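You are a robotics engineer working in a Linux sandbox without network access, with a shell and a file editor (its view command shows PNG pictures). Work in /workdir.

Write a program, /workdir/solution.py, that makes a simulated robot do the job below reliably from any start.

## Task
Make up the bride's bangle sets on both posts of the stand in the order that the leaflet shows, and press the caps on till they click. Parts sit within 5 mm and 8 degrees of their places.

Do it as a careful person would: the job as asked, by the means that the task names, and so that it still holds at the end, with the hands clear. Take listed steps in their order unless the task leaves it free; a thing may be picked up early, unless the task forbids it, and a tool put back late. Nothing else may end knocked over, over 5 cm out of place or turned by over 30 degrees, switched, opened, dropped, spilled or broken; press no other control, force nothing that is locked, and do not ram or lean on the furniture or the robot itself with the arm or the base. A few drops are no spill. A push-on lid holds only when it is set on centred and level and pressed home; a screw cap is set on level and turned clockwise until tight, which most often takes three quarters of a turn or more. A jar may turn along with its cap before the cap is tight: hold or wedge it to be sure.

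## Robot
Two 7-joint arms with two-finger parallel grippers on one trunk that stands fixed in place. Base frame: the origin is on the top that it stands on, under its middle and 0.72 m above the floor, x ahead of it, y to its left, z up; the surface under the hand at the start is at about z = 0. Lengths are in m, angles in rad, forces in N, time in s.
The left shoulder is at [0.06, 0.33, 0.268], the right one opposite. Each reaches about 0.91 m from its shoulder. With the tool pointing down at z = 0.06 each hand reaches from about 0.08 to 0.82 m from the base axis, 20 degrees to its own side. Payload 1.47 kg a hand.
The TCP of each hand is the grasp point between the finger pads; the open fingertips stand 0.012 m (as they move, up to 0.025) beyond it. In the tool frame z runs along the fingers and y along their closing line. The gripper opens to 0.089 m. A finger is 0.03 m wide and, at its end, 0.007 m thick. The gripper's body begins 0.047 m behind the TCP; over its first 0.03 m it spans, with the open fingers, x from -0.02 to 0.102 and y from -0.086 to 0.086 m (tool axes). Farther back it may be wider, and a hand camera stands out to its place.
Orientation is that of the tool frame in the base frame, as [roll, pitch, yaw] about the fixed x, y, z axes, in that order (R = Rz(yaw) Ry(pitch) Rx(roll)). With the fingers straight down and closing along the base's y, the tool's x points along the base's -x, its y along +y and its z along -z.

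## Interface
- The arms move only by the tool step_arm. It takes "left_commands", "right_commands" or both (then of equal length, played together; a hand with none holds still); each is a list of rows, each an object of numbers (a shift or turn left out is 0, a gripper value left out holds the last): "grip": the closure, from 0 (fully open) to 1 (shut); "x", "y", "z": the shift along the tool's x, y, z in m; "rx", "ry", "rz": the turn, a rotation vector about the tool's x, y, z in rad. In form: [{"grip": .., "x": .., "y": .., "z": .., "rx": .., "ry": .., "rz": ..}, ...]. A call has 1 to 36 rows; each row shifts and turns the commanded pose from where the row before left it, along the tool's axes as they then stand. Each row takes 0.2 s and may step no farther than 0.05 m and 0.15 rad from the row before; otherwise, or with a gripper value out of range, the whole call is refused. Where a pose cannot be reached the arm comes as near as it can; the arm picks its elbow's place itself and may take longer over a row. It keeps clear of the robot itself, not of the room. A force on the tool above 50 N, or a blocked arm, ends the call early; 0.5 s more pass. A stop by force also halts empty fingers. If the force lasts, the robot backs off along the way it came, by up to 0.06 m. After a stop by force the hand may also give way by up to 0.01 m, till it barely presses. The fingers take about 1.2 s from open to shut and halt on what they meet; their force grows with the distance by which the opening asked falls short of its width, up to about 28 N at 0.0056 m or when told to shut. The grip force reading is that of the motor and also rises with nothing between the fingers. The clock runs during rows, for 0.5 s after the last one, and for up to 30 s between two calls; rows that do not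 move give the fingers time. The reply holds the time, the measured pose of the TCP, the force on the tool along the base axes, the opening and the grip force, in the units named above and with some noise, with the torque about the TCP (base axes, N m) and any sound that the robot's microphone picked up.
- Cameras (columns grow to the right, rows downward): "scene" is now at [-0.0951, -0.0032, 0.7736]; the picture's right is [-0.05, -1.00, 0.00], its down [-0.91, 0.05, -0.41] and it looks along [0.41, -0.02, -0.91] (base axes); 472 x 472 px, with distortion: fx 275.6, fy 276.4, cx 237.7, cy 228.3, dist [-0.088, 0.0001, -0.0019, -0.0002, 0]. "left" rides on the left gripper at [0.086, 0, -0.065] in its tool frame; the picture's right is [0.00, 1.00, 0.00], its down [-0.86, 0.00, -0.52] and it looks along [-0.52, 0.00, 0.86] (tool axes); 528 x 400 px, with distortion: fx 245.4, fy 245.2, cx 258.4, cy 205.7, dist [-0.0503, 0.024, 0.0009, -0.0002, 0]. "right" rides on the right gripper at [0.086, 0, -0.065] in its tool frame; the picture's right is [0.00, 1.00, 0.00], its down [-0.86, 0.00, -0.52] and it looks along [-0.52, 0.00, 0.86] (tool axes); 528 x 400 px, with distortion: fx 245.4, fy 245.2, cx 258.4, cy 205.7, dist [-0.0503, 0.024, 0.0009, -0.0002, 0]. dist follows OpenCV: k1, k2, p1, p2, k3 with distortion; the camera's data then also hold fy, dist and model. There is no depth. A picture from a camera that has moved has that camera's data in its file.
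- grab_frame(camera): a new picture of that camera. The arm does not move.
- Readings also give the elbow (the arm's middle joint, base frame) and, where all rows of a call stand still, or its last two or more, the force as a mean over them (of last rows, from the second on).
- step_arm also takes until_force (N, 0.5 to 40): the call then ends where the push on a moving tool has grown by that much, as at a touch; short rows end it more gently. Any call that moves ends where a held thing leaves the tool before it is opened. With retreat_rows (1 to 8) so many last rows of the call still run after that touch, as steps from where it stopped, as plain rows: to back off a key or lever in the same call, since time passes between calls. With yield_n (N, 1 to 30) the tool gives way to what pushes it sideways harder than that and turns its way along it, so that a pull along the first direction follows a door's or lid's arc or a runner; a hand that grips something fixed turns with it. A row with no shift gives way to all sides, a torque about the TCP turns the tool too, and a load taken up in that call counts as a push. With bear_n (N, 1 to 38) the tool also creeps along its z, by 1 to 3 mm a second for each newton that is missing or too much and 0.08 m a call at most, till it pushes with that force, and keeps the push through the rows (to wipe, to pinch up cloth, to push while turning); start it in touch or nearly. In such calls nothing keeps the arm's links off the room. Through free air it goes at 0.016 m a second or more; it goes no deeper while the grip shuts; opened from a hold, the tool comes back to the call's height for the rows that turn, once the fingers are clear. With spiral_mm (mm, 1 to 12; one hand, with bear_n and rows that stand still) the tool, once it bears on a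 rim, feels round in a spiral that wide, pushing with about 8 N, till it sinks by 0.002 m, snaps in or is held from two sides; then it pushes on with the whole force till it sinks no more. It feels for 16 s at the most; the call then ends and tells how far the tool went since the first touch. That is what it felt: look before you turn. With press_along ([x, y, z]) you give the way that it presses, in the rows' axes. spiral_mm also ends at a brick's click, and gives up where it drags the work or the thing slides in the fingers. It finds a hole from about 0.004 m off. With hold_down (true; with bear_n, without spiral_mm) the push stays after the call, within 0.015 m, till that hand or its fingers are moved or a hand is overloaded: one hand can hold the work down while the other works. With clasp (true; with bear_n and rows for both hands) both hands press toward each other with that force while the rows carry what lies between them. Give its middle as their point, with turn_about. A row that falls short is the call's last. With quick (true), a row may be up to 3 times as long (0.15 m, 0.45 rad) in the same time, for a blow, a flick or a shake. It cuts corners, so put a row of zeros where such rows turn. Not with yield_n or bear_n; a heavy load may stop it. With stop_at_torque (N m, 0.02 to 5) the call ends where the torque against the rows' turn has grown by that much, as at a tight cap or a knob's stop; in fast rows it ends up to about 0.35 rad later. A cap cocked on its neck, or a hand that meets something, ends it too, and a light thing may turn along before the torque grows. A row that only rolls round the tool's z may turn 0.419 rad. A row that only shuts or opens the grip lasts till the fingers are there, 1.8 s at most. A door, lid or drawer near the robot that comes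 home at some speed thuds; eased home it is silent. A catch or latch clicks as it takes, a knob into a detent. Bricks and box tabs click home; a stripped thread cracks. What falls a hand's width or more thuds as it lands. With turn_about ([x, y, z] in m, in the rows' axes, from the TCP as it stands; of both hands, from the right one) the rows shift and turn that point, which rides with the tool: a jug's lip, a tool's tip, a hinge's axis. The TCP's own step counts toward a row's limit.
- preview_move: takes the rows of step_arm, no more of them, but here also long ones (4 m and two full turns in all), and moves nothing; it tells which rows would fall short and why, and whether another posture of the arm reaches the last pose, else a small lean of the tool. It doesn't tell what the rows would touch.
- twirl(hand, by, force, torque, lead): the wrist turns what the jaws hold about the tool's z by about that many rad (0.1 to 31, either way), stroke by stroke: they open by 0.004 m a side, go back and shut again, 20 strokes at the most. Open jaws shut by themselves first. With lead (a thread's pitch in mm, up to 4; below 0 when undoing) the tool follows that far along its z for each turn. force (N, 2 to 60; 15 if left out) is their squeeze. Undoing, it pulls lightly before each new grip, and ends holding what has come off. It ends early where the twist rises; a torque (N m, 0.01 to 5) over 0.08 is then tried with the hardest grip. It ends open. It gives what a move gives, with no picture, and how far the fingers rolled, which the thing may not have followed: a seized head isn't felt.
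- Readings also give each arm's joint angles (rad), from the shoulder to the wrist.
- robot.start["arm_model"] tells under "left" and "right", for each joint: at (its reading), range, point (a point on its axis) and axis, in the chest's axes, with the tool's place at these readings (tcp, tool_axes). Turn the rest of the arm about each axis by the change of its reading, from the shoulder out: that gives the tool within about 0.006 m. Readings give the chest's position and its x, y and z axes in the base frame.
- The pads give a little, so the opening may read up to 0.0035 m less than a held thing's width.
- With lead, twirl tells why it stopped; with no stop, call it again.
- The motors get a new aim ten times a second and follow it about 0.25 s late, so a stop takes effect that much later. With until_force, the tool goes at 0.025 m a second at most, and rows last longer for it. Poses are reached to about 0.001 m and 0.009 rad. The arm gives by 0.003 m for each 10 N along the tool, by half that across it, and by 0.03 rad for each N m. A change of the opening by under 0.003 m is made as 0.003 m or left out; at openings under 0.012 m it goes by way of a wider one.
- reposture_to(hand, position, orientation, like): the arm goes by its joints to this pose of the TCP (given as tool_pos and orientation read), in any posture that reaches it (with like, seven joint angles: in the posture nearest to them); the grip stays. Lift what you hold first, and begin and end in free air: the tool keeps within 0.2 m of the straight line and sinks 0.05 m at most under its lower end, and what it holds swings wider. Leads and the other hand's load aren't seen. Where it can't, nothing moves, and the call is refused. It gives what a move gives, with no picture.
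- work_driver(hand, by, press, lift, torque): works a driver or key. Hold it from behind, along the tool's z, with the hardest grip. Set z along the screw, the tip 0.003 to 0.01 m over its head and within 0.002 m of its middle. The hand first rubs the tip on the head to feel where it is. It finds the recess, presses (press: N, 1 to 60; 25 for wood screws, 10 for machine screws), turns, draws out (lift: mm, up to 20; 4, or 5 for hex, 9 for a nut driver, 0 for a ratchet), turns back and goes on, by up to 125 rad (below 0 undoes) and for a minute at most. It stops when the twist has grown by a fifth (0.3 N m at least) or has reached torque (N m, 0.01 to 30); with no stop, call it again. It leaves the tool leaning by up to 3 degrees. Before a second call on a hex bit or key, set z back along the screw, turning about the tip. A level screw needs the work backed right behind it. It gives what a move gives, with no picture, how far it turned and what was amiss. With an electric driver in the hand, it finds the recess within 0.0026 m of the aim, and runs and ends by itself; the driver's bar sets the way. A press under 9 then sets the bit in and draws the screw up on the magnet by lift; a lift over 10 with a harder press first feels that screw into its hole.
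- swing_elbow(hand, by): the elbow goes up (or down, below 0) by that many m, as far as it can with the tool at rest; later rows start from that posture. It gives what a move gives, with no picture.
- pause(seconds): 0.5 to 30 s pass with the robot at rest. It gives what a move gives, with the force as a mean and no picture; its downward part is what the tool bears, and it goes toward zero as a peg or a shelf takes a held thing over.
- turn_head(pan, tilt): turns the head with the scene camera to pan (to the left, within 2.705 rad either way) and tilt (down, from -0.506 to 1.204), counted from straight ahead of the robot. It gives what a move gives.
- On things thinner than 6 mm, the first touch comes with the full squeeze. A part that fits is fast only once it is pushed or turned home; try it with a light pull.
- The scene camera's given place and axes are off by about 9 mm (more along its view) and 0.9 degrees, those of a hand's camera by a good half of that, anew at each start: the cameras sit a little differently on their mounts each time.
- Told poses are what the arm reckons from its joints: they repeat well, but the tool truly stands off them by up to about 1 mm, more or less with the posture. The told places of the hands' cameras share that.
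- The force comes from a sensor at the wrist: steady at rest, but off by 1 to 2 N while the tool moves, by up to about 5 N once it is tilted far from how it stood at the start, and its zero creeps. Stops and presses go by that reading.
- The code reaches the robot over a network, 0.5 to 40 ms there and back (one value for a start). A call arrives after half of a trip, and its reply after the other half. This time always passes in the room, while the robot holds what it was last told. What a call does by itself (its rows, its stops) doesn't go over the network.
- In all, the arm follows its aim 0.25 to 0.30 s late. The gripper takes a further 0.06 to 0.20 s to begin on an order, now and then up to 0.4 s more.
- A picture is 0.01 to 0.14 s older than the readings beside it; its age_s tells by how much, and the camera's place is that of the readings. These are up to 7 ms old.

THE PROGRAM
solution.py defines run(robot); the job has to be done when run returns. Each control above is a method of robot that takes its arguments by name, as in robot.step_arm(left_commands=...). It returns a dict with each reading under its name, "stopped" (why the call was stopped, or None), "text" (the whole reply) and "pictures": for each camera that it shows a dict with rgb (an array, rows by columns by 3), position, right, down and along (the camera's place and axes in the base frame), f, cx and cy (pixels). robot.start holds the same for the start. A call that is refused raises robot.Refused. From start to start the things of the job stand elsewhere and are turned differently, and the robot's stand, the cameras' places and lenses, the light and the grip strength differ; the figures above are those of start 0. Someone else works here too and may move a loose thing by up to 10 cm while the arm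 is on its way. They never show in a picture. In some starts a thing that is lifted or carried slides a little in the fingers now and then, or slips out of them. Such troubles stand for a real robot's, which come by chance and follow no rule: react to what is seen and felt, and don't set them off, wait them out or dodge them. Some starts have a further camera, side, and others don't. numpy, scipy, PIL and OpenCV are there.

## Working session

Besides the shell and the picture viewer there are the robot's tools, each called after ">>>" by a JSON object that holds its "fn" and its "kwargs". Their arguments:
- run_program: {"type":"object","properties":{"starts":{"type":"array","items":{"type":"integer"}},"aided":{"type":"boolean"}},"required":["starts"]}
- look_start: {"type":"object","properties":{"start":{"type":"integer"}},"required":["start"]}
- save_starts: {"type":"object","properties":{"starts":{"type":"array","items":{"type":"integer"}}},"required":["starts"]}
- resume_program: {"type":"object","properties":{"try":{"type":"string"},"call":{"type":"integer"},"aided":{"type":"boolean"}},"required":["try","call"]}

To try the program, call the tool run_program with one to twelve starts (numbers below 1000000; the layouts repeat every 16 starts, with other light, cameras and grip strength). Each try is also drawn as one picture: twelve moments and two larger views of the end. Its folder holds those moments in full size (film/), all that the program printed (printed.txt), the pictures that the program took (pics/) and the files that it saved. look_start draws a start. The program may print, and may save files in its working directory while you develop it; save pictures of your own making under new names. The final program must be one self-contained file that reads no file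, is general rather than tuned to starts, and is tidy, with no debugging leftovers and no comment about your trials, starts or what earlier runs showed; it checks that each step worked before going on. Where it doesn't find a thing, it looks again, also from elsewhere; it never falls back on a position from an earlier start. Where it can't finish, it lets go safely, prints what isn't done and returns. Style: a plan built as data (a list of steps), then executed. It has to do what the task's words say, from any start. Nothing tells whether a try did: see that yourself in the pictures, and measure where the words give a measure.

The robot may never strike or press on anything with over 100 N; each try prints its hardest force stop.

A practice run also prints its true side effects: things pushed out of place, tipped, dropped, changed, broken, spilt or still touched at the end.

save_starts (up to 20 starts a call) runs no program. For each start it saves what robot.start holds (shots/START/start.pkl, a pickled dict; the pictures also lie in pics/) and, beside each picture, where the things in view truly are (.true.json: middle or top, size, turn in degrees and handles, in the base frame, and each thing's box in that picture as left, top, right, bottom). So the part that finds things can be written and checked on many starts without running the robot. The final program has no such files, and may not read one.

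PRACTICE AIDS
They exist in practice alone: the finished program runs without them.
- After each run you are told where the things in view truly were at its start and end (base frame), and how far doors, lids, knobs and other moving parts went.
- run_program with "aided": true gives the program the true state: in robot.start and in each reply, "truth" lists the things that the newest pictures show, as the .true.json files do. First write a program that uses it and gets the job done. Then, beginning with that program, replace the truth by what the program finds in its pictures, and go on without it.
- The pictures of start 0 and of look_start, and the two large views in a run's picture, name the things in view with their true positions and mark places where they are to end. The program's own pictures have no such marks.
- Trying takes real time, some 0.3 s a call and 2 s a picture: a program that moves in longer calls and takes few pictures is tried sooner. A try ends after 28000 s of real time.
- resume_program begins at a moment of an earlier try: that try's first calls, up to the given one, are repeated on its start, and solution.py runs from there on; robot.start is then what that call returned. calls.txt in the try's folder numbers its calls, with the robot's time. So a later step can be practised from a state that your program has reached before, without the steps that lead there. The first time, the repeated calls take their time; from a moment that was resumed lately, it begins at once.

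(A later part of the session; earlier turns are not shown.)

>>> {"fn": "resume_program", "kwargs": {"try": "038_start8", "call": 1253, "aided": true}}

```text
start 8: the program ran to its end; ended at 2774 s after 259 calls; force stops 0; side effects: none; picture: runs/044_start8/film.png
truly, at the start (base frame, m): kara bangle middle [0.246, 0.222, 0.008], turned 40.0 degrees; kara bangle middle [0.205, -0.602, 0.008], turned -18.0 degrees; lac bangle middle [0.404, -0.155, 0.006], turned 63.0 degrees; lac bangle middle [0.169, 0.075, 0.006], turned -91.0 degrees; lac bangle middle [0.259, -0.332, 0.006], turned 125.0 degrees; lac bangle middle [0.37, 0.345, 0.006], turned -35.0 degrees; pearl bangle middle [0.443, -0.525, 0.006], turned -67.0 degrees; pearl bangle middle [0.381, 0.02, 0.006], turned -178.0 degrees; lac bangle middle [0.259, -0.47, 0.006], turned -100.0 degrees; lac bangle middle [0.268, 0.322, 0.006], turned 162.0 degrees; kara bangle middle [0.095, -0.078, 0.008], turned -14.0 degrees; kara bangle middle [0.473, -0.425, 0.008], turned 135.0 degrees; post cap middle [0.367, 0.117, 0.013], turned -162.0 degrees; post cap middle [0.397, -0.255, 0.013], turned 41.0 degrees; leaflet middle [0.609, -0.114, 0.133], turned -96.0 degrees; bridal bangle stand middle [0.275, -0.115, 0.057], turned -90.0 degrees
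truly, at the end (base frame, m): kara bangle middle [0.277, -0.174, 0.092], turned 30.0 degrees; kara bangle middle [0.275, -0.059, 0.092], turned -98.0 degrees; lac bangle middle [0.277, -0.176, 0.042], turned 46.0 degrees; lac bangle middle [0.275, -0.057, 0.042], turned -166.0 degrees; lac bangle middle [0.279, -0.174, 0.054], turned -54.0 degrees; lac bangle middle [0.277, -0.057, 0.054], turned -60.0 degrees; pearl bangle middle [0.277, -0.057, 0.066], turned -145.0 degrees; pearl bangle middle [0.277, -0.175, 0.066], turned 110.0 degrees; lac bangle middle [0.277, -0.175, 0.078], turned -5.0 degrees; lac bangle middle [0.277, -0.057, 0.078], turned 132.0 degrees; kara bangle middle [0.277, -0.059, 0.028], turned -36.0 degrees; kara bangle middle [0.277, -0.175, 0.028], turned 150.0 degrees; post cap middle [0.277, -0.174, 0.116], turned -146.0 degrees; post cap middle [0.276, -0.058, 0.116], turned 71.0 degrees; bridal bangle stand middle [0.276, -0.116, 0.057], turned -90.0 degrees; leaflet middle [0.609, -0.114, 0.133], turned -96.0 degrees
press a cap onto the left post: the cap part is not where it was seen
press a cap onto the left post: no clear route for the left arm
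press a cap onto the left post: the cap part is not where it was seen
press a cap onto the left post: no clear route for the left arm
Both bangle sets are made up.
```

```bash
cd /workdir && cat t40.out | tail -40; pgrep -af t40; grep LEANT runs/044_start8/log.txt; cat mk.sh; wc -l src/*
```

```text
#!/bin/sh
if [ "$1" = final ]; then cat src/*.py > solution.py; else cat src/*.py exp/dev.py $1 > solution.py; fi
python3 -c "import solution" && wc -l solution.py
  107 src/a_head.py
  254 src/b_arm.py
  403 src/c_see.py
  275 src/d_rig.py
  664 src/e_job.py
 1703 total
```

```bash
cd /workdir && ./mk.sh final && awk 'length>120' solution.py; cat t40.out | tail; pgrep -af t40; nproc; cat src/a_head.py src/b_arm.py
```

```text
1703 solution.py
2
"""Make up the bridal bangle sets on both posts of the stand and press the caps on.

The plan is a list of steps, each of which is carried out and checked: the hand cameras find the stand,
read the order of the bangles off the leaflet and find the loose parts; then the parts go on one by one.
Lengths are in metres, angles in radians and forces in newtons, in the robot's base frame.
"""
from collections import Counter
from contextlib import suppress
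from dataclasses import dataclass, field, replace
from itertools import product
from typing import Callable

import cv2
import numpy as np
from scipy import ndimage
from scipy.optimize import least_squares
from scipy.sparse.csgraph import dijkstra
from scipy.spatial.transform import Rotation

HANDS = ("left", "right")
UP = np.array([0.0, 0.0, 1.0])

# The kit.
LAYERS = 6
BANGLES, UPTURNED = ("gold", "red", "green", "pearl"), "upturned cap"
HEIGHT = {"gold": 0.016, "red": 0.012, "green": 0.012, "pearl": 0.012, "cap": 0.026, UPTURNED: 0.026}
BANGLE_OUTER, BANGLE_RIM, BANGLE_INNER = 0.031, 0.0303, 0.0272
CAP_RADIUS, CAP_RIM, KNOB_RADIUS, KNOB_CROWN = 0.030, 0.004, 0.0112, 0.008
PLATE_HALF, PLATE_TOP = (0.05, 0.11), 0.020
POST_SPACING, POST_RADIUS, POST_SHOULDER, CROWN_RADIUS, POST_TOP = 0.116, 0.026, 0.097, 0.0215, 0.103
PIN_RADIUS, PIN_TOP = 0.0051, 0.114
LEAFLET_WIDTH, LEAFLET_HEIGHT, LEAFLET_LEAN = 0.425, 0.265, 0.52


class Trouble(Exception):
    """A move or a check did not come out as it should."""


# ---------------------------------------------------------------- geometry

def norm(v):
    return np.linalg.norm(v, axis=-1)


def unit(v):
    return v / norm(v)[..., None]


def wrap(angle):
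    return (angle + np.pi) % (2 * np.pi) - np.pi


def at_height(point, z):
    return np.array([point[0], point[1], z])


def apply(R, v):
    return (R @ np.asarray(v)[..., None])[..., 0]


def rot(axis, angle):
    """Rotation matrices about a base axis (0, 1 or 2), one for each angle."""
    angle = np.asarray(angle, float)
    i, j = (axis + 1) % 3, (axis + 2) % 3
    R = np.zeros(angle.shape + (3, 3))
    R[..., axis, axis] = 1
    R[..., i, i] = R[..., j, j] = np.cos(angle)
    R[..., j, i] = np.sin(angle)
    R[..., i, j] = -R[..., j, i]
    return R


def spin(rotvec):
    return Rotation.from_rotvec(rotvec).as_matrix()


def tool_down(yaw, lean=0.0):
    """Fingers down with the camera towards the heading yaw, leaning about the closing line."""
    return rot(2, yaw) @ np.diag([1.0, -1.0, -1.0]) @ rot(1, lean)


def box_gap(points, centre, half, yaw=0.0):
    d = np.abs((points - centre) @ rot(2, yaw)) - half
    return norm(np.maximum(d, 0)) + np.minimum(d.max(-1), 0)


def column_gap(points, centre, radius, top):
    side, above = norm(points[..., :2] - centre[:2]) - radius, points[..., 2] - top
    return np.hypot(np.maximum(side, 0), np.maximum(above, 0)) + np.minimum(np.maximum(side, above), 0)


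def balls_gap(centres_a, radii_a, centres_b, radii_b):
    """The least gap between two sets of balls, for a batch of such sets."""
    square = ((centres_a ** 2).sum(-1)[..., :, None] + (centres_b ** 2).sum(-1)[..., None, :]
              - 2 * centres_a @ np.swapaxes(centres_b, -1, -2))
    return (np.sqrt(np.maximum(square, 0)) - radii_a[:, None] - radii_b).min((-1, -2))


def ball_chain(*corners):
    """Balls (x, y, z, radius) strung closely along a line through the given ones."""
    balls = [np.array(corners[0], float)]
    for a, b in zip(np.array(corners), np.array(corners[1:])):
        count = int(np.ceil(norm(b[:3] - a[:3]) / min(a[3], b[3])))
        balls.extend(np.linspace(a, b, count + 1)[1:])
    return np.array(balls)


# ---------------------------------------------------------------- the robot's shape and reach

JOINT_AXES = (2, 1, 2, 1, 2, 1, 2)
# Links 1 to 6 of the right arm as balls, each in its joint's frame; the left arm is their mirror image.
LINK_BALLS = (
    ball_chain((0, 0, -.09, .048), (0, -.012, 0, .05), (0, .07, 0, .05)),
    ball_chain((0, .085, 0, .042), (0, .08, .115, .044), (0, 0, .11, .046), (0, 0, .19, .045)),
    ball_chain((0, .01, .21, .043), (.0525, .025, .293, .045), (.0525, -.03, .293, .045)),
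    ball_chain((0, -.07, 0, .043), (-.0775, -.07, .1, .043), (-.0775, 0, .1, .045), (-.0775, 0, .18, .042)),
    ball_chain((0, 0, -.13, .04), (0, -.048, -.06, .036), (0, -.05, 0, .04)),
    ball_chain((0, .005, 0, .043), (-.076, 0, 0, .043), (-.076, 0, .08, .041)),
)
MAST_BALLS = np.vstack([ball_chain((0, 0, .12, .027), (-.148, 0, .66, .027), (-.148, 0, .74, .03)),
                        [(-.125, 0, .8, .085)]])
CAMERA = np.array([0.086, 0, -0.065])      # in the tool frame
SAFE_GAP, EASY_GAP = 0.004, 0.035
HIGHEST = 0.44                             # with the tool higher up, the robot may pick a posture of its own


def tip_reach(opening):
    """How far the fingertips stand beyond the TCP."""
    return np.interp(opening, (.022, .040, .062, .076, .089), (.0256, .0242, .0211, .0172, .0126))


def tool_balls(opening, loaded):
    """The gripper with its camera, and with a part in it if loaded, in the tool frame."""
    tip, y = tip_reach(opening), opening / 2
    half = [(x, y + .004, tip - back, .009) for x in (-.008, .008) for back in (.008, .024)]
    half += [(0, y + .01, tip - .045, .018), (0, .035 + .7 * y, -.06, .022),
             (0, .03, -.085, .028), (0, .018, -.12, .039)]
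    half += [(.03 * np.cos(angle), .03 * np.sin(angle), -.086, .014) for angle in np.radians((15, 45, 135, 165))]
    if loaded:
        half += [(x, .014, .021, .019) for x in (-.014, .014)]
    middle = [(0, 0, -.08, .026), (.086, 0, -.068, .023), (.068, 0, -.095, .016), (.048, 0, -.12, .016)]
    return np.vstack([half, np.array(half) * (1, -1, 1, 1), middle])


class Arm:
    """Kinematics and shape of one arm. Postures come in batches, one row of joint angles each."""

    def __init__(self, start, hand):
        model = start["arm_model"][hand]
        points = np.vstack([model["point"], model["tcp"]])
        self.low, self.high = np.array(model["range"]).T
        self.shoulder = points[0] + start["chest position"]
        self.sign, self.offsets, R = np.ones(7), np.zeros((7, 3)), np.eye(3)
        for i, axis in enumerate(JOINT_AXES):
            self.sign[i] = np.sign(R[:, axis] @ model["axis"][i])
            R = R @ rot(axis, self.sign[i] * model["at"][i])
            self.offsets[i] = R.T @ (points[i + 1] - points[i])
        self.offsets[2] += self.offsets[1]
        self.offsets[1] = 0
        self.flange = Rotation.from_matrix(R.T @ np.transpose(model["tool_axes"])).as_matrix()
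        self.links = [balls * (1, self.sign[0], 1, 1) for balls in LINK_BALLS]

    def frames(self, Q):
        """(position, axes) of the seven joints and of the tool."""
        p, R, frames = np.tile(self.shoulder, (len(Q), 1)), np.eye(3), []
        for i, axis in enumerate(JOINT_AXES):
            R = R @ rot(axis, self.sign[i] * Q[:, i])
            frames.append((p, R))
            p = p + R @ self.offsets[i]
        return frames + [(p, R @ self.flange)]

    def tool(self, Q):
        return self.frames(Q)[-1]

    def slack(self, Q):
        """How far the joint nearest to its end is from it."""
        return np.minimum(Q - self.low, self.high - Q).min(-1)

    def plain(self, Q):
        """Whether postures are within range, with the elbow bent and up and the wrist bent down."""
        return ((self.slack(Q) > 0.05) & (Q[:, 1] > -1.25) & (Q[:, 3] > 0.7) & (Q[:, 5] > 0.03)
                & (np.abs(Q[:, [1, 2, 4]]) < (1.5, 1.8, 2.2)).all(1))

    def postures(self, positions, axes, step=0.1):
        """Plain postures that reach the poses, and each one's pose index."""
        rolls = np.arange(self.low[6] + 0.25, self.high[6] - 0.25, step)
        index, q7 = np.repeat(np.arange(len(axes)), len(rolls)), np.tile(rolls, len(axes))
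        R7 = axes[index] @ self.flange.T
        R6 = R7 @ rot(2, -q7)
        wrist = positions[index] - R7 @ self.offsets[6] - R6 @ self.offsets[5] - self.shoulder
        upper, fore = self.offsets[2:4]
        with np.errstate(invalid="ignore"):
            q4 = np.arccos((norm(wrist) ** 2 - upper @ upper - fore @ fore) / (2 * norm(upper) * norm(fore)))
            q4 += np.arctan2(upper[0], upper[2]) - np.arctan2(fore[0], fore[2])
            in_link4, in_link6 = rot(1, -q4) @ upper + fore, apply(R6.swapaxes(1, 2), wrist)
            spread = np.arccos(in_link4[:, 2] / np.hypot(in_link6[:, 0], in_link6[:, 2]))
        found = []
        for bend in (1, -1):
            q6 = wrap(bend * spread - np.arctan2(in_link6[:, 0], in_link6[:, 2]))
            in_link5 = apply(rot(1, q6), in_link6)
            q5 = wrap(np.arctan2(in_link4[:, 1], in_link4[:, 0]) - np.arctan2(in_link5[:, 1], in_link5[:, 0]))
            R3 = R6 @ rot(1, -q6) @ rot(2, -q5) @ rot(1, -q4)
            for flip in (1, -1):
                q1 = np.arctan2(flip * R3[:, 1, 2], flip * R3[:, 0, 2])
                q2 = flip * np.arccos(np.clip(R3[:, 2, 2], -1, 1))
                q3 = np.arctan2(flip * R3[:, 2, 1], -flip * R3[:, 2, 0])
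                found.append(np.stack([q1, q2, q3, q4, q5, q6, q7], 1) * self.sign)
        Q, index = np.vstack(found), np.tile(index, len(found))
        good = self.plain(Q)
        return Q[good], index[good]

    def follow(self, Q, shift):
        """Where the joints go when rows shift the tool a little: they move as little as they can."""
        start, axes = self.tool(Q)
        for _ in range(3):
            *joints, (p, R) = self.frames(Q)
            spins = np.stack([s * frame[1][:, :, a] for s, a, frame in zip(self.sign, JOINT_AXES, joints)], 1)
            levers = p[:, None] - np.stack([frame[0] for frame in joints], 1)
            Jt = np.concatenate([np.cross(spins, levers), spins], 2)
            error = np.hstack([start + shift - p, np.cross(R, axes, axis=1).sum(2) / 2])
            Q = Q + (Jt @ np.linalg.solve(Jt.swapaxes(1, 2) @ Jt + 1e-5 * np.eye(6), error[..., None]))[..., 0]
        return Q

    def balls(self, Q, gripper):
        """Centres, radii and link numbers of the balls that cover the arm; the gripper is link 7."""
        frames = self.frames(Q)
        parts = self.links + [gripper]
        centres = [p[:, None] + balls[:, :3] @ R.swapaxes(1, 2)
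                   for (p, R), balls in zip(frames[:6] + frames[7:], parts)]
        link = np.repeat(np.arange(1, 8), [len(balls) for balls in parts])
        return np.concatenate(centres, 1), np.vstack(parts)[:, 3], link


class Space:
    """What one arm has to keep clear of, and the search for postures and routes that do."""

    def __init__(self, arm, posture, feet, gripper, room_gap, other_arm, shunned):
        self.arm, self.posture, self.feet, self.gripper = arm, posture, feet, gripper
        self.room_gap, self.other_arm, self.shunned = room_gap, other_arm, shunned

    def gap(self, Q):
        """The least gap of each posture to the robot itself and to the room."""
        if len(Q) > 500:
            return np.concatenate([self.gap(Q[i:i + 500]) for i in range(0, len(Q), 500)])
        centres, radii, link = self.arm.balls(Q, self.gripper)
        gaps = [balls_gap(centres[:, a], radii[a], centres[:, b], radii[b])
                for a, b in ((link >= 5, link <= 2), (link == 7, (link >= 3) & (link <= 5)))]
        gaps[1] = gaps[1] + 0.01
        outer, moving, bulky = link >= 4, link >= 2, radii > 0.02
        heights = centres[..., 2] - radii
        gaps.append(np.where(bulky | (heights < -0.001), heights, 1).min(1))    # the fingers may skim the bench
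        gaps.append((fixture_gap(centres[:, outer], self.feet) - radii[outer]).min(1))
        gaps.append((self.room_gap(centres[:, moving]) - radii[moving]).min(1))
        gaps.append(balls_gap(centres, radii, MAST_BALLS[:, :3], MAST_BALLS[:, 3]))
        gaps.append(balls_gap(centres, radii, *self.other_arm) - 0.03)
        return np.min(gaps, 0)

    def strain(self, Q, gap):
        """How awkward the postures are; infinite where they are not safe."""
        slack = self.arm.slack(Q)
        cost = (5 * np.maximum(1 - gap / EASY_GAP, 0) ** 2 + 2 * np.maximum(1 - slack / 0.3, 0) ** 2
                + 0.2 * Q[:, 2] ** 2 + 0.2 * Q[:, 4] ** 2 + 0.05 * Q[:, 6] ** 2 + np.maximum(Q[:, 1], 0) * Q[:, 2] ** 4
                + 3 * np.maximum(1.1 - Q[:, 3], 0) + 6 * np.maximum(-1 - Q[:, 1], 0))
        for posture in self.shunned:
            cost += 5 * (np.abs(Q - posture).max(1) < 0.3)
        return np.where((gap > SAFE_GAP) & self.arm.plain(Q), cost, np.inf)

    def approaches(self, positions, axes, extra_cost, ways_out=()):
        """Ways to reach one of the tool poses, best first, as (cost, pose index, postures).

        ways_out are the straight shifts that lead from each pose back to where its approach begins;
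        the postures run from that beginning to the pose.
        """
        Q, index = self.arm.postures(positions, axes)
        if not len(Q):
            return []
        cost, track = self.strain(Q, self.gap(Q)), Q[:, None]
        order = np.lexsort((cost, index))
        rank = np.arange(len(Q)) - np.searchsorted(index[order], index[order])
        keep = order[(rank < 12) & np.isfinite(cost[order])]
        for shifts in ways_out:
            count = int(np.ceil(norm(shifts).max() / 0.03))
            for _ in range(count):
                if not len(keep):
                    return []
                track, index, cost = track[keep], index[keep], cost[keep]
                Q = self.arm.follow(track[:, 0], shifts[index] / count)
                smooth = np.abs(Q - track[:, 0]).max(1) < 0.35
                track = np.concatenate([Q[:, None], track], 1)
                cost = np.maximum(cost, self.strain(Q, self.gap(Q)))
                keep = np.flatnonzero(smooth & np.isfinite(cost))
        cost = cost + extra_cost[index] + 0.1 * np.abs(track[:, 0] - self.posture).max(1)
        keep = keep[np.argsort(cost[keep])]
        firsts = np.sort(np.unique(index[keep], return_index=True)[1])
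        return [(cost[k], index[k], track[k]) for k in keep[firsts]]

    def route(self, start, goal):
        """Postures to go through to the goal, with the tool kept high and pointing down; None if none."""
        ends = np.array([start, goal])
        end_gaps, (end_positions, end_axes) = self.gap(ends), self.arm.tool(ends)
        lowest = min(0.16, end_positions[:, 2].min() - 0.005)
        flattest = max(-0.9, end_axes[:, 2, 2].max() + 0.05)

        def free(a, b):
            Q = np.linspace(a, b, 3 + int(np.abs(b - a).max() / 0.05))
            p, R = self.arm.tool(Q)
            from_ends = np.abs(Q[:, None] - ends).max(2)
            wanted = np.minimum((end_gaps - 0.003 + 0.01 * from_ends).min(1), 0.015)
            return (p[:, 2].min() > lowest and R[:, 2, 2].max() < flattest
                    and norm(p - np.linspace(p[0], p[-1], len(p))).max() < 0.14
                    and p[:, 2].min() > min(p[0, 2], p[-1, 2]) - 0.035 and (self.gap(Q) > wanted).all())

        if end_gaps[1] < 0:
            return None
        if free(start, goal):
            return [goal]
        nodes = np.vstack([ends, self.waypoints(ends)])
        apart = norm((nodes[:, None] - nodes) * (1, 1, 1, 1, 0.7, 0.7, 0.4))
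        length = np.where(apart < 2.5, apart + 0.2 * apart ** 2 + 0.4, 0)
        checked = set()
        for _ in range(1000):
            before = dijkstra(length, indices=0, return_predecessors=True)[1]
            if before[1] < 0:
                break
            path = [1]
            while path[0]:
                path.insert(0, before[path[0]])
            for a, b in zip(path, path[1:]):
                if (a, b) not in checked and not free(nodes[a], nodes[b]):
                    length[a, b] = length[b, a] = 0
                checked.add((a, b))
            if length[path[:-1], path[1:]].all():
                return list(nodes[path[1:]])
        return None

    def waypoints(self, ends):
        """Clear postures for a route to pass through: near its ends, between them and all around."""
        rng = np.random.default_rng(len(self.shunned))
        near = np.repeat(ends, 50, 0)
        shifts = rng.uniform((-.03, -.03, 0), (.03, .03, .05), (len(near), 3))
        for _ in range(4):
            near = self.arm.follow(near, shifts)
        between = np.linspace(*ends, 80) + rng.normal(0, 0.15, (80, 7))
        around = rng.uniform((-2.6, -1.1, -.3, 1.3, 0, 0, -2), (2.6, 0.5, .3, 2.8, 0, 0, 2), (400, 7))
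        around[:, 5] = np.pi - around[:, 1] - around[:, 3]
        Q = np.vstack([near, between, around])
        gap, height = self.gap(Q), self.arm.tool(Q)[0][:, 2]
        return Q[(gap > 0.015) & (self.strain(Q, gap) < 5) & (height > 0.17) & (height < HIGHEST)]


def fixture_gap(points, feet):
    """Distance to the fixed parts of the robot: the foot of the mast and the feet of the arms."""
    gaps = [column_gap(points, np.zeros(3), 0.049, 0.06),
            box_gap(points, np.array([-0.012, 0, 0.095]), (0.082, 0.027, 0.027)),
            box_gap(points, np.array([-0.04, -0.01, 0.07]), (0.075, 0.045, 0.03))]
    for foot in feet:
        gaps += [column_gap(points, foot, 0.048, 0.2), column_gap(points, foot, 0.065, 0.012),
                 box_gap(points, at_height(foot, 0.03) - (0.07, 0, 0), (0.035, 0.025, 0.03))]
    return np.min(gaps, 0)
```

```bash
cd /workdir && cat src/c_see.py
```

```text
# ---------------------------------------------------------------- pictures

class View:
    """One picture with its camera. mount corrects the camera's place: a shift and a turn in its own axes."""

    def __init__(self, picture, mount=np.zeros(6)):
        self.rgb = np.asarray(picture["rgb"], np.float32)
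        self.focal = np.array([picture["f"], picture.get("fy", picture["f"])])
        self.centre = np.array([picture["cx"], picture["cy"]])
        self.lens = np.array(picture.get("dist", np.zeros(5)), float)
        axes = np.transpose([picture["right"], picture["down"], picture["along"]])
        self.told = np.array(picture["position"]), Rotation.from_matrix(axes).as_matrix()
        self.edge_fields = {}
        self.remount(mount)

    def remount(self, mount):
        position, axes = self.told
        self.eye, self.axes = position + axes @ mount[:3], axes @ spin(mount[3:])
        return self

    def project(self, points):
        """Pixels of points; those out of the lens's field land far outside the picture."""
        local = (points - self.eye) @ self.axes
        depth = np.maximum(local[..., 2], 1e-3)
        x, y = np.clip(local[..., 0] / depth, -9, 9), np.clip(local[..., 1] / depth, -9, 9)
        k1, k2, p1, p2, k3 = self.lens
        r2 = np.minimum(x * x + y * y, 2.5)
        scale = 1 + r2 * (k1 + r2 * (k2 + r2 * k3)) + 2 * (p1 * y + p2 * x)
        return np.stack([x * scale + p2 * r2, y * scale + p1 * r2], -1) * self.focal + self.centre

    def frames(self, points, border=3):
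        pixels = self.project(points)
        return ((pixels > border) & (pixels < np.array(self.rgb.shape[1::-1]) - 1 - border)).all(-1)

    def colours(self, points):
        return read_pixels(self.rgb, self.project(points))

    def white(self):
        """The tone of the brighter half of the picture, which is mostly bench top."""
        shades = tones(self.rgb[::4, ::4])
        return np.median(shades[shades[..., 0] >= np.median(shades[..., 0])], 0)

    def detail(self, points):
        """How much the picture shows round the points, from 0 (a bare surface) to 1."""
        strength = cv2.GaussianBlur(norm(edge_field(self.rgb, 1.2)), (0, 0), 3)
        return read_pixels(strength[..., None], self.project(points))[..., 0]

    def edge_match(self, points, tangents, blur):
        """How well the picture's edges run through the points along the tangents, from -1 to 1."""
        if blur not in self.edge_fields:
            self.edge_fields[blur] = edge_field(self.rgb, blur)
        pixels = self.project(points)
        dx, dy = np.moveaxis(self.project(points + 1e-3 * tangents) - pixels, -1, 0)
        edges = read_pixels(self.edge_fields[blur], pixels)
        return (edges[..., 0] * (dy * dy - dx * dx) - edges[..., 1] * 2 * dx * dy) / (dx * dx + dy * dy + 1e-9)


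def read_pixels(image, pixels):
    flat = pixels.reshape(-1, 2).astype(np.float32)
    rows = np.resize(flat, (len(flat) // 1024 + 1, 1024, 2))
    values = cv2.remap(image, rows, None, cv2.INTER_LINEAR).reshape(-1, image.shape[2])
    return values[:len(flat)].reshape(pixels.shape[:-1] + image.shape[2:])


def tones(rgb):
    """Lightness, redness and yellowness on a log scale, where light and colour cast only add a constant."""
    r, g, b = np.moveaxis(np.log(rgb + 8), -1, 0)
    return np.stack([(r + g + b) / 3, r - g, g - b], -1)


def edge_field(rgb, blur, faint=0.06):
    """Edges as the cosine and sine of twice their normal's angle, scaled from 0 (none) to 1 (strong)."""
    smooth = cv2.GaussianBlur(2 * rgb - rgb.mean(2, keepdims=True), (0, 0), blur)    # colour outweighs shadow
    gx, gy = (cv2.Scharr(smooth, -1, 1 - i, i, scale=1 / 32) for i in (0, 1))
    xx, xy, yy = (gx * gx).mean(2), (gx * gy).mean(2), (gy * gy).mean(2)
    strength = np.sqrt(xx + yy) + 1e-6
    floor = faint * (cv2.GaussianBlur(rgb.mean(2), (0, 0), 6) + 30) / np.hypot(blur, 1)
    return (np.dstack([xx - yy, 2 * xy]) / (strength * (strength + floor))[..., None]).astype(np.float32)


def grid(*axes):
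    return np.stack(np.meshgrid(*axes, indexing="ij"), -1)


def climb(score, start, spans, steps, rounds=5, tries=3):
    """The best place within the spans round start: a grid search, then ever finer steps from its peaks."""
    steps = np.array(steps, float)
    places = start + grid(*(step * np.arange(-round(span / step), round(span / step) + 1)
                            for span, step in zip(spans, steps)))
    flat = places.reshape(-1, len(steps))
    scores = np.concatenate([score(flat[i:i + 1000], True) for i in range(0, len(flat), 1000)])
    peaks = np.flatnonzero(scores == ndimage.maximum_filter(scores.reshape(places.shape[:-1]), 3).ravel())
    around = grid(*[(0, -1, 1)] * len(steps)).reshape(-1, len(steps)) * steps
    best = flat[peaks[np.argsort(-scores[peaks])[:tries]]]
    for turn in range(1, rounds + 1):
        near = best[:, None] + around * 0.6 ** turn
        scores = score(near.reshape(-1, len(steps)), False).reshape(near.shape[:2])
        best = near[np.arange(len(best)), scores.argmax(1)]
    return best[scores.max(1).argmax()], scores.max()


# ---------------------------------------------------------------- round things

GOOD_MATCH = 0.35
OUTER, INNER, WHOLE = 1, -1, 0      # where a rim shows: on the wall that faces out or in, or all round


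def rims(kind):
    """The circular edges of a thing as (radius, height above its foot, where it shows)."""
    if kind == "post":
        return ((PIN_RADIUS, PIN_TOP, WHOLE), (PIN_RADIUS, POST_TOP, OUTER),
                (CROWN_RADIUS, POST_TOP, WHOLE), (POST_RADIUS, POST_SHOULDER, WHOLE))
    if kind == "cap":
        return (CAP_RADIUS, CAP_RIM, INNER), (CAP_RADIUS, 0.6 * CAP_RIM, OUTER), (KNOB_CROWN, HEIGHT[kind], INNER)
    if kind == UPTURNED:
        return (CAP_RADIUS, HEIGHT[kind], WHOLE), (PIN_RADIUS, HEIGHT[kind], WHOLE)
    return ((BANGLE_RIM, HEIGHT[kind], WHOLE), (BANGLE_INNER, HEIGHT[kind], WHOLE),
            (BANGLE_RIM, 0, OUTER), (BANGLE_INNER, 0, INNER))


def spokes(axis, count=48):
    """Directions all round an axis."""
    angles = np.arange(count)[:, None] * 2 * np.pi / count
    across = unit(np.cross((1e-6, 1.0, 1e-6), axis))[..., None, :]
    return np.cos(angles) * across + np.sin(angles) * np.cross(axis[..., None, :], across)


def rim_match(view, kind, feet, axes, blur):
    """How well the picture's edges fit a round thing, for a batch of its poses."""
    out = spokes(axes)
    tangents = np.cross(axes[..., None, :], out)
    total = count = 0
    for radius, height, side in rims(kind):
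        points = (feet + height * axes)[:, None] + radius * out
        facing = (unit(view.eye - points) * out).sum(-1)
        weight = np.clip(0.5 + 10 * side * facing, 0, 1) if side else np.ones_like(facing)
        total, count = total + (weight * view.edge_match(points, tangents, blur)).sum(1), count + weight.sum(1)
    return total / count


def fit_upright(view, kind, foot, span):
    """Where a round thing stands near foot, at that height, and how well it fits there."""
    def score(places, coarse):
        return rim_match(view, kind, np.insert(places, 2, foot[2], 1), UP, 1.2 if coarse else 0.7)

    step = 1.6 * norm(foot + UP * rims(kind)[0][1] - view.eye) / view.focal[0]
    place, match = climb(score, foot[:2], (span, span), (step, step))
    return at_height(place, foot[2]), match


def fit_post(view, near, span):
    """How well a post fits near a place, where it stands and what shows at its top: "post" or "cap"."""
    fits = [(*fit_upright(view, top, at_height(near, z), span), top) for top, z in (("post", 0), ("cap", POST_TOP))]
    foot, match, top = max(fits, key=lambda fit: fit[1])
    return match, at_height(foot, 0), top


def fit_posts(view, near):
    """Both posts of a stand that may have been shifted and turned a little; None unless both show."""
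    best_match, best = GOOD_MATCH, None
    for first in near:
        guesses = near + fit_post(view, first, 0.11)[1] - first
        matches, posts, _ = zip(*(fit_post(view, guess, 0.035) for guess in guesses))
        if min(matches) > best_match and abs(norm(posts[1] - posts[0]) - POST_SPACING) < 0.01:
            best_match, best = min(matches), np.array(posts)
    return best


def is_purple(shades):
    light, red, yellow = np.moveaxis(shades, -1, 0)
    return (light < -0.3) & (red - 1.5 * yellow > 0.28) & (yellow < 0.1) & (red > 0.13) & (red < 0.9)


def stack_height(view, foot):
    """How high the bangles reach on a post: the level below which its near side is no longer purple."""
    out = spokes(UP)
    out = out[out[:, :2] @ unit((view.eye - foot)[:2]) > 0.7]
    levels = np.arange(POST_SHOULDER, PLATE_TOP - 0.005, -0.001)
    crown = circle_tone(view, at_height(foot, POST_TOP), 0.017)
    wall = foot + POST_RADIUS * out + levels[:, None, None] * UP
    light, red, yellow = np.moveaxis(tones(view.colours(wall)) - crown, -1, 0)
    bare = (red < 0.25) & (yellow < 0.3) & (yellow - red + 0.15 * light < 0.42)
    return levels[np.cumsum(bare.mean(1) - 0.6).argmax()]


def spot_posts(view):
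    """Rough places of the posts, from right to left, and how well purple patches fill their outlines."""
    purple = is_purple(tones(cv2.GaussianBlur(view.rgb, (0, 0), 1)) - view.white())
    purple = ndimage.binary_fill_holes(ndimage.binary_opening(purple, iterations=2)).astype(np.float32)[..., None]
    feet = grid(np.arange(-0.1, 0.65, 0.005), np.arange(-1.1, 1.1, 0.005), 0.0).reshape(-1, 3)
    middle = (PLATE_TOP + POST_TOP) / 2 * UP
    feet = feet[read_pixels(purple, view.project(feet + middle))[:, 0] > 0.5]
    out = spokes(UP, 16)
    facing = unit((view.eye - feet)[:, :2]) @ out[:, :2].T
    outline = POST_RADIUS * out - np.clip(facing / 0.3, -1, 1)[..., None] * (POST_TOP - PLATE_TOP) / 2 * UP
    within, without = (read_pixels(purple, view.project(feet[:, None] + middle + scale * outline)).mean((1, 2))
                       for scale in (0.7, 1.35))
    best = np.argsort(without - within)[:1000]
    feet, fill = feet[best], (within - without)[best]
    apart = feet - feet[:, None]
    pairs = np.minimum(fill, fill[:, None]) * (np.abs(norm(apart) - POST_SPACING) < 0.009) * (apart[..., 1] > 0)
    if not pairs.size:
        return 0.0, None
    return pairs.max(), feet[list(np.unravel_index(pairs.argmax(), pairs.shape))]


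def calibrate(views, posts):
    """The mount of a hand camera and the places of the posts, from views of the stand from all round."""
    mount = np.zeros(6)
    for span in (0.02, 0.003):
        sightings = []
        for view in views:
            for post, guess in enumerate(posts):
                foot, match = fit_upright(view.remount(mount), "post", guess, span)
                if match > GOOD_MATCH:
                    sightings.append((view, post, view.project(foot + UP * PIN_TOP)))
        if len(sightings) < 7:
            raise Trouble("the posts were not seen from enough sides")

        def errors(x):
            pins = np.insert(x[6:].reshape(2, 2), 2, PIN_TOP, 1)
            off = [view.remount(x[:6]).project(pins[post]) - pixel for view, post, pixel in sightings]
            spacing = (norm(pins[1] - pins[0]) - POST_SPACING) / 0.0005
            return np.concatenate(off + [x[:3] / 0.008, x[3:6] / 0.012, [spacing]])

        x = least_squares(errors, np.append(mount, posts[:, :2]), loss="soft_l1", x_scale=0.001).x
        mount, posts = x[:6], np.insert(x[6:].reshape(2, 2), 2, 0, 1)
    if np.quantile(np.abs(errors(x)), 0.9) > 2.5:
        raise Trouble("the pictures of the stand do not agree")
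    return mount, posts


def fit_held(view, kind, tool, hold):
    """How a part sits in the fingers, near where it sat, and how well it fits there."""
    def score(holds, coarse):
        moved = np.minimum(np.abs(holds - hold) / (0.004, 0.004, 0.004, 0.1), 1).sum(1)
        return rim_match(view, kind, *held_pose(tool, holds), 1.5 if coarse else 0.8) - 0.04 * moved

    return climb(score, hold, (0.012, 0, 0.007, 0.3), (0.001, 0.001, 0.001, 0.05), rounds=7, tries=5)


def held_pose(tool, hold):
    """Foot and axis of a held part; a hold is its foot in the tool frame and the lean that sets it level."""
    position, axes = tool
    return position + hold[..., :3] @ axes.T, -(axes @ rot(1, -hold[..., 3]))[..., 2]


def name_colour(shades, plain):
    """The kind of bangle that has these tones; plain is the most colour that pearl may show."""
    colours = shades[:, 1:]
    red, yellow = np.median(colours[norm(colours) >= np.quantile(norm(colours), 0.6)], 0)
    if red < -0.25 * plain and yellow > 0:
        return "green"
    if np.hypot(red, yellow) < plain:
        return "pearl"
    return "gold" if yellow > 0.6 * red else "red"


def bangle_colour(view, foot, axis, white):
    """The kind of a bangle, by its top and by the walls that face the camera."""
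    out = spokes(axis)
    facing = (out @ (view.eye - foot) > BANGLE_OUTER)[:, None]
    walls = np.where(facing, BANGLE_OUTER, BANGLE_INNER) * out + 0.007 * axis
    top = (BANGLE_OUTER + BANGLE_INNER) / 2 * out + 0.012 * axis
    return name_colour(tones(view.colours(foot + np.vstack([walls, top[::2]]))) - white, 0.34)


def circle_tone(view, middle, radius):
    return np.median(tones(view.colours(middle + radius * spokes(UP))), 0)


def identify(view, spot):
    """The part that lies at a round spot, or None."""
    ground = circle_tone(view, spot, 0.046)
    light, red, _ = circle_tone(view, spot + CAP_RIM * UP, 0.013) - ground
    kind = "cap" if light < -0.5 and red > 0.27 else "pearl"
    foot, match = fit_upright(view, kind, spot, 0.007)
    if kind != "cap":
        kind = bangle_colour(view, foot, UP, ground)
        foot, match = fit_upright(view, kind, spot, 0.007)
    glare = unit(view.eye - foot)[2] > 0.975
    return Part(Counter({kind: (norm(view.eye - foot) + glare) ** -2}), foot) if match > 0.42 else None


def round_spots(view, z):
    """Places where the picture, seen from straight above, has edges that run round like a part's."""
    pitch = 0.00125
    along = np.arange(-0.42, 0.42, pitch)
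    plan = grid(view.eye[0] + along, view.eye[1] + along, z + 0.008)[:, :, 0]
    edges = edge_field(view.colours(plan), 1.0) * view.frames(plan)[..., None]
    y, x = np.moveaxis(pitch * grid(np.arange(-28, 29), np.arange(-28, 29)), -1, 0)
    band = np.abs(np.hypot(x, y) - 0.030) < 0.0035
    angle = 2 * np.arctan2(y, x)
    votes = sum(cv2.filter2D(edges[..., i], -1, band * wave(angle) / band.sum())
                for i, wave in enumerate((np.cos, np.sin)))
    peaks = (votes == ndimage.maximum_filter(votes, 31)) & (votes > 0.25)
    return plan[peaks] - 0.008 * UP


def waist(kind):
    """How high above its foot a part is widest."""
    return {"cap": CAP_RIM / 2, UPTURNED: HEIGHT[kind] - CAP_RIM / 2}.get(kind, HEIGHT[kind] / 2)


def stray_guesses(views, kind, place, posts):
    """Batches of poses, the best of each worth a closer look: the middle of a waist and turns about x and y."""
    for view in views:
        for spot in round_spots(view, 0.012):
            if norm(spot - place) < 0.17:
                ray = view.eye - at_height(spot, 0.02)
                for z in (0.02, 0.04):
                    yield np.append(view.eye + ray * (z - view.eye[2]) / ray[2], (0, 0))[None]
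    out = spokes(UP)
    for post, (aside, z, tilt) in product(posts, ((0.0135, 0.093, 0.9), (0.007, 0.101, 0.35))):
        yield np.hstack([post + aside * out + z * UP, tilt * np.cross(UP, out)[:, :2]])
    if kind in BANGLES:             # standing on its edge, where all views show something at its top
        along = np.arange(-0.16, 0.16, 0.0025)
        tops = at_height(place, 2 * BANGLE_RIM) + grid(along, along, 0.0).reshape(-1, 3)
        detail = np.min([view.detail(tops) for view in views], 0)
        detail *= norm(tops[:, None, :2] - posts[:, :2]).min(1) > 0.05
        yield np.array([np.append(top - BANGLE_RIM * UP, np.pi / 2 * turn[:2])
                        for top in tops[np.argsort(-detail)[:400]] for turn in out[:24:2]])


def fit_stray(views, kind, place, posts):
    """How well a part near a place fits that lies askew or hangs on a post's top, and that part or None."""
    def foot_and_tilt(poses):
        tilts = spin(np.insert(poses[..., 3:], 2, 0, -1))
        return poses[..., :3] - waist(kind) * tilts[..., 2], tilts

    def score(poses, coarse):
        feet, tilts = foot_and_tilt(poses)
        return np.mean([rim_match(view, kind, feet, tilts[..., 2], 1.5 if coarse else 0.8) for view in views], 0)

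    fits = []
    for guesses in stray_guesses(views, kind, place, posts):
        pose = guesses[score(guesses, True).argmax()]
        pose, match = climb(score, pose, (.006, .006, .008, .4, .4), (.002, .002, .004, .2, .2))
        if match > 0.39:
            fits.append(climb(score, pose, (.002, .002, .004, .35, .35), (.001, .001, .002, .07, .07)))
    fits.sort(key=lambda fit: -fit[1])
    for rank, (pose, match) in enumerate(fits):
        if match < 0.44 or any(norm((pose - better)[:2]) < 0.008 and better[2] < 0.012 for better, _ in fits[:rank]):
            continue                # a poor fit, or one that a part lying flat at that place explains better
        foot, tilt = foot_and_tilt(pose)
        colours = [bangle_colour(view, foot, tilt[:, 2], view.white()) for view in views]
        if (kind in colours or kind not in BANGLES) and is_astray(kind, foot, tilt[:, 2], posts):
            return match, Part(Counter({kind: 1}), foot, tilt)
    return 0.0, None


def is_astray(kind, foot, axis, posts):
    """Whether a part can be in this pose, and is then neither flat on the bench nor properly on a post."""
    rim = foot + (kind == UPTURNED) * waist(kind) * axis + BANGLE_RIM * spokes(axis)
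    post = min(posts, key=lambda post: norm(post - foot))
    possible = column_gap(rim, post, POST_RADIUS, POST_TOP).min() > -0.002 and min(foot[2], *rim[:, 2]) > -0.003
    on_post = norm((post - foot)[:2]) < 0.02 and (kind not in BANGLES or rim[:, 2].max() < POST_SHOULDER)
    return possible and not on_post and rim[:, 2].max() > 0.009


# ---------------------------------------------------------------- the leaflet

# Places on the card, from 0 to 1; boxes are (left, top, right, bottom).
FIRST_ICON, PANEL_SIZE = (0.234, 0.134), (0.24, 0.29)
CARD_AND_PLAN = ((0, 0, 1, 1), (0.56, 0.734, 0.92, 0.966))
UPPER_PANELS = ((0.26, 0.10, 0.50, 0.39), (0.50, 0.10, 0.74, 0.39), (0.74, 0.10, 0.98, 0.39))


def on_leaflet(poses, marks):
    """Base-frame points of marks (right, down; from 0 to 1) on the leaflet, for a batch of (x, y, yaw)."""
    rise = (1 - marks[..., 1]) * LEAFLET_HEIGHT
    local = np.stack([rise * np.tan(LEAFLET_LEAN), (0.5 - marks[..., 0]) * LEAFLET_WIDTH, rise], -1)
    return local @ rot(2, -poses[..., 2]) + (poses * (1, 1, 0))[..., None, :]


def fit_leaflet(view, guess, spans, boxes):
    """The leaflet's pose near a guess, from the edges of some boxes on it, and how well they fit."""
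    corners = np.array([[(left, top), (right, top), (right, bottom), (left, bottom)]
                        for left, top, right, bottom in boxes])
    sides = np.roll(corners, 1, 1) - corners
    shares = np.linspace(0.06, 0.94, 9)[:, None, None, None]
    marks, onward = ((corners + share * sides).reshape(-1, 2) for share in (shares, shares + 0.01))

    def score(poses, coarse):
        points = on_leaflet(poses, marks)
        return view.edge_match(points, unit(on_leaflet(poses, onward) - points), 3.0 if coarse else 1.2).mean(1)

    return climb(score, guess, spans, (0.006, 0.006, 0.03), rounds=7, tries=6)


def read_order(view, pose):
    """The bangles from the lowest up, by the colour of the icons in panels 2 to 7; None unless all show."""
    patch = grid(*[np.linspace(-0.022, 0.022, 15)] * 2).reshape(-1, 2)
    order = []
    for panel in range(1, 1 + LAYERS):
        middle = np.add(FIRST_ICON, np.multiply(PANEL_SIZE, (panel % 4, panel // 4)))
        icon, paper = (on_leaflet(pose, middle + patch + (aside, 0)) for aside in (0, -0.1 if panel % 4 else 0.09))
        if not view.frames(icon).all():
            return None
        order.append(name_colour(tones(view.colours(icon)) - np.median(tones(view.colours(paper)), 0), 0.17))
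    return order
```

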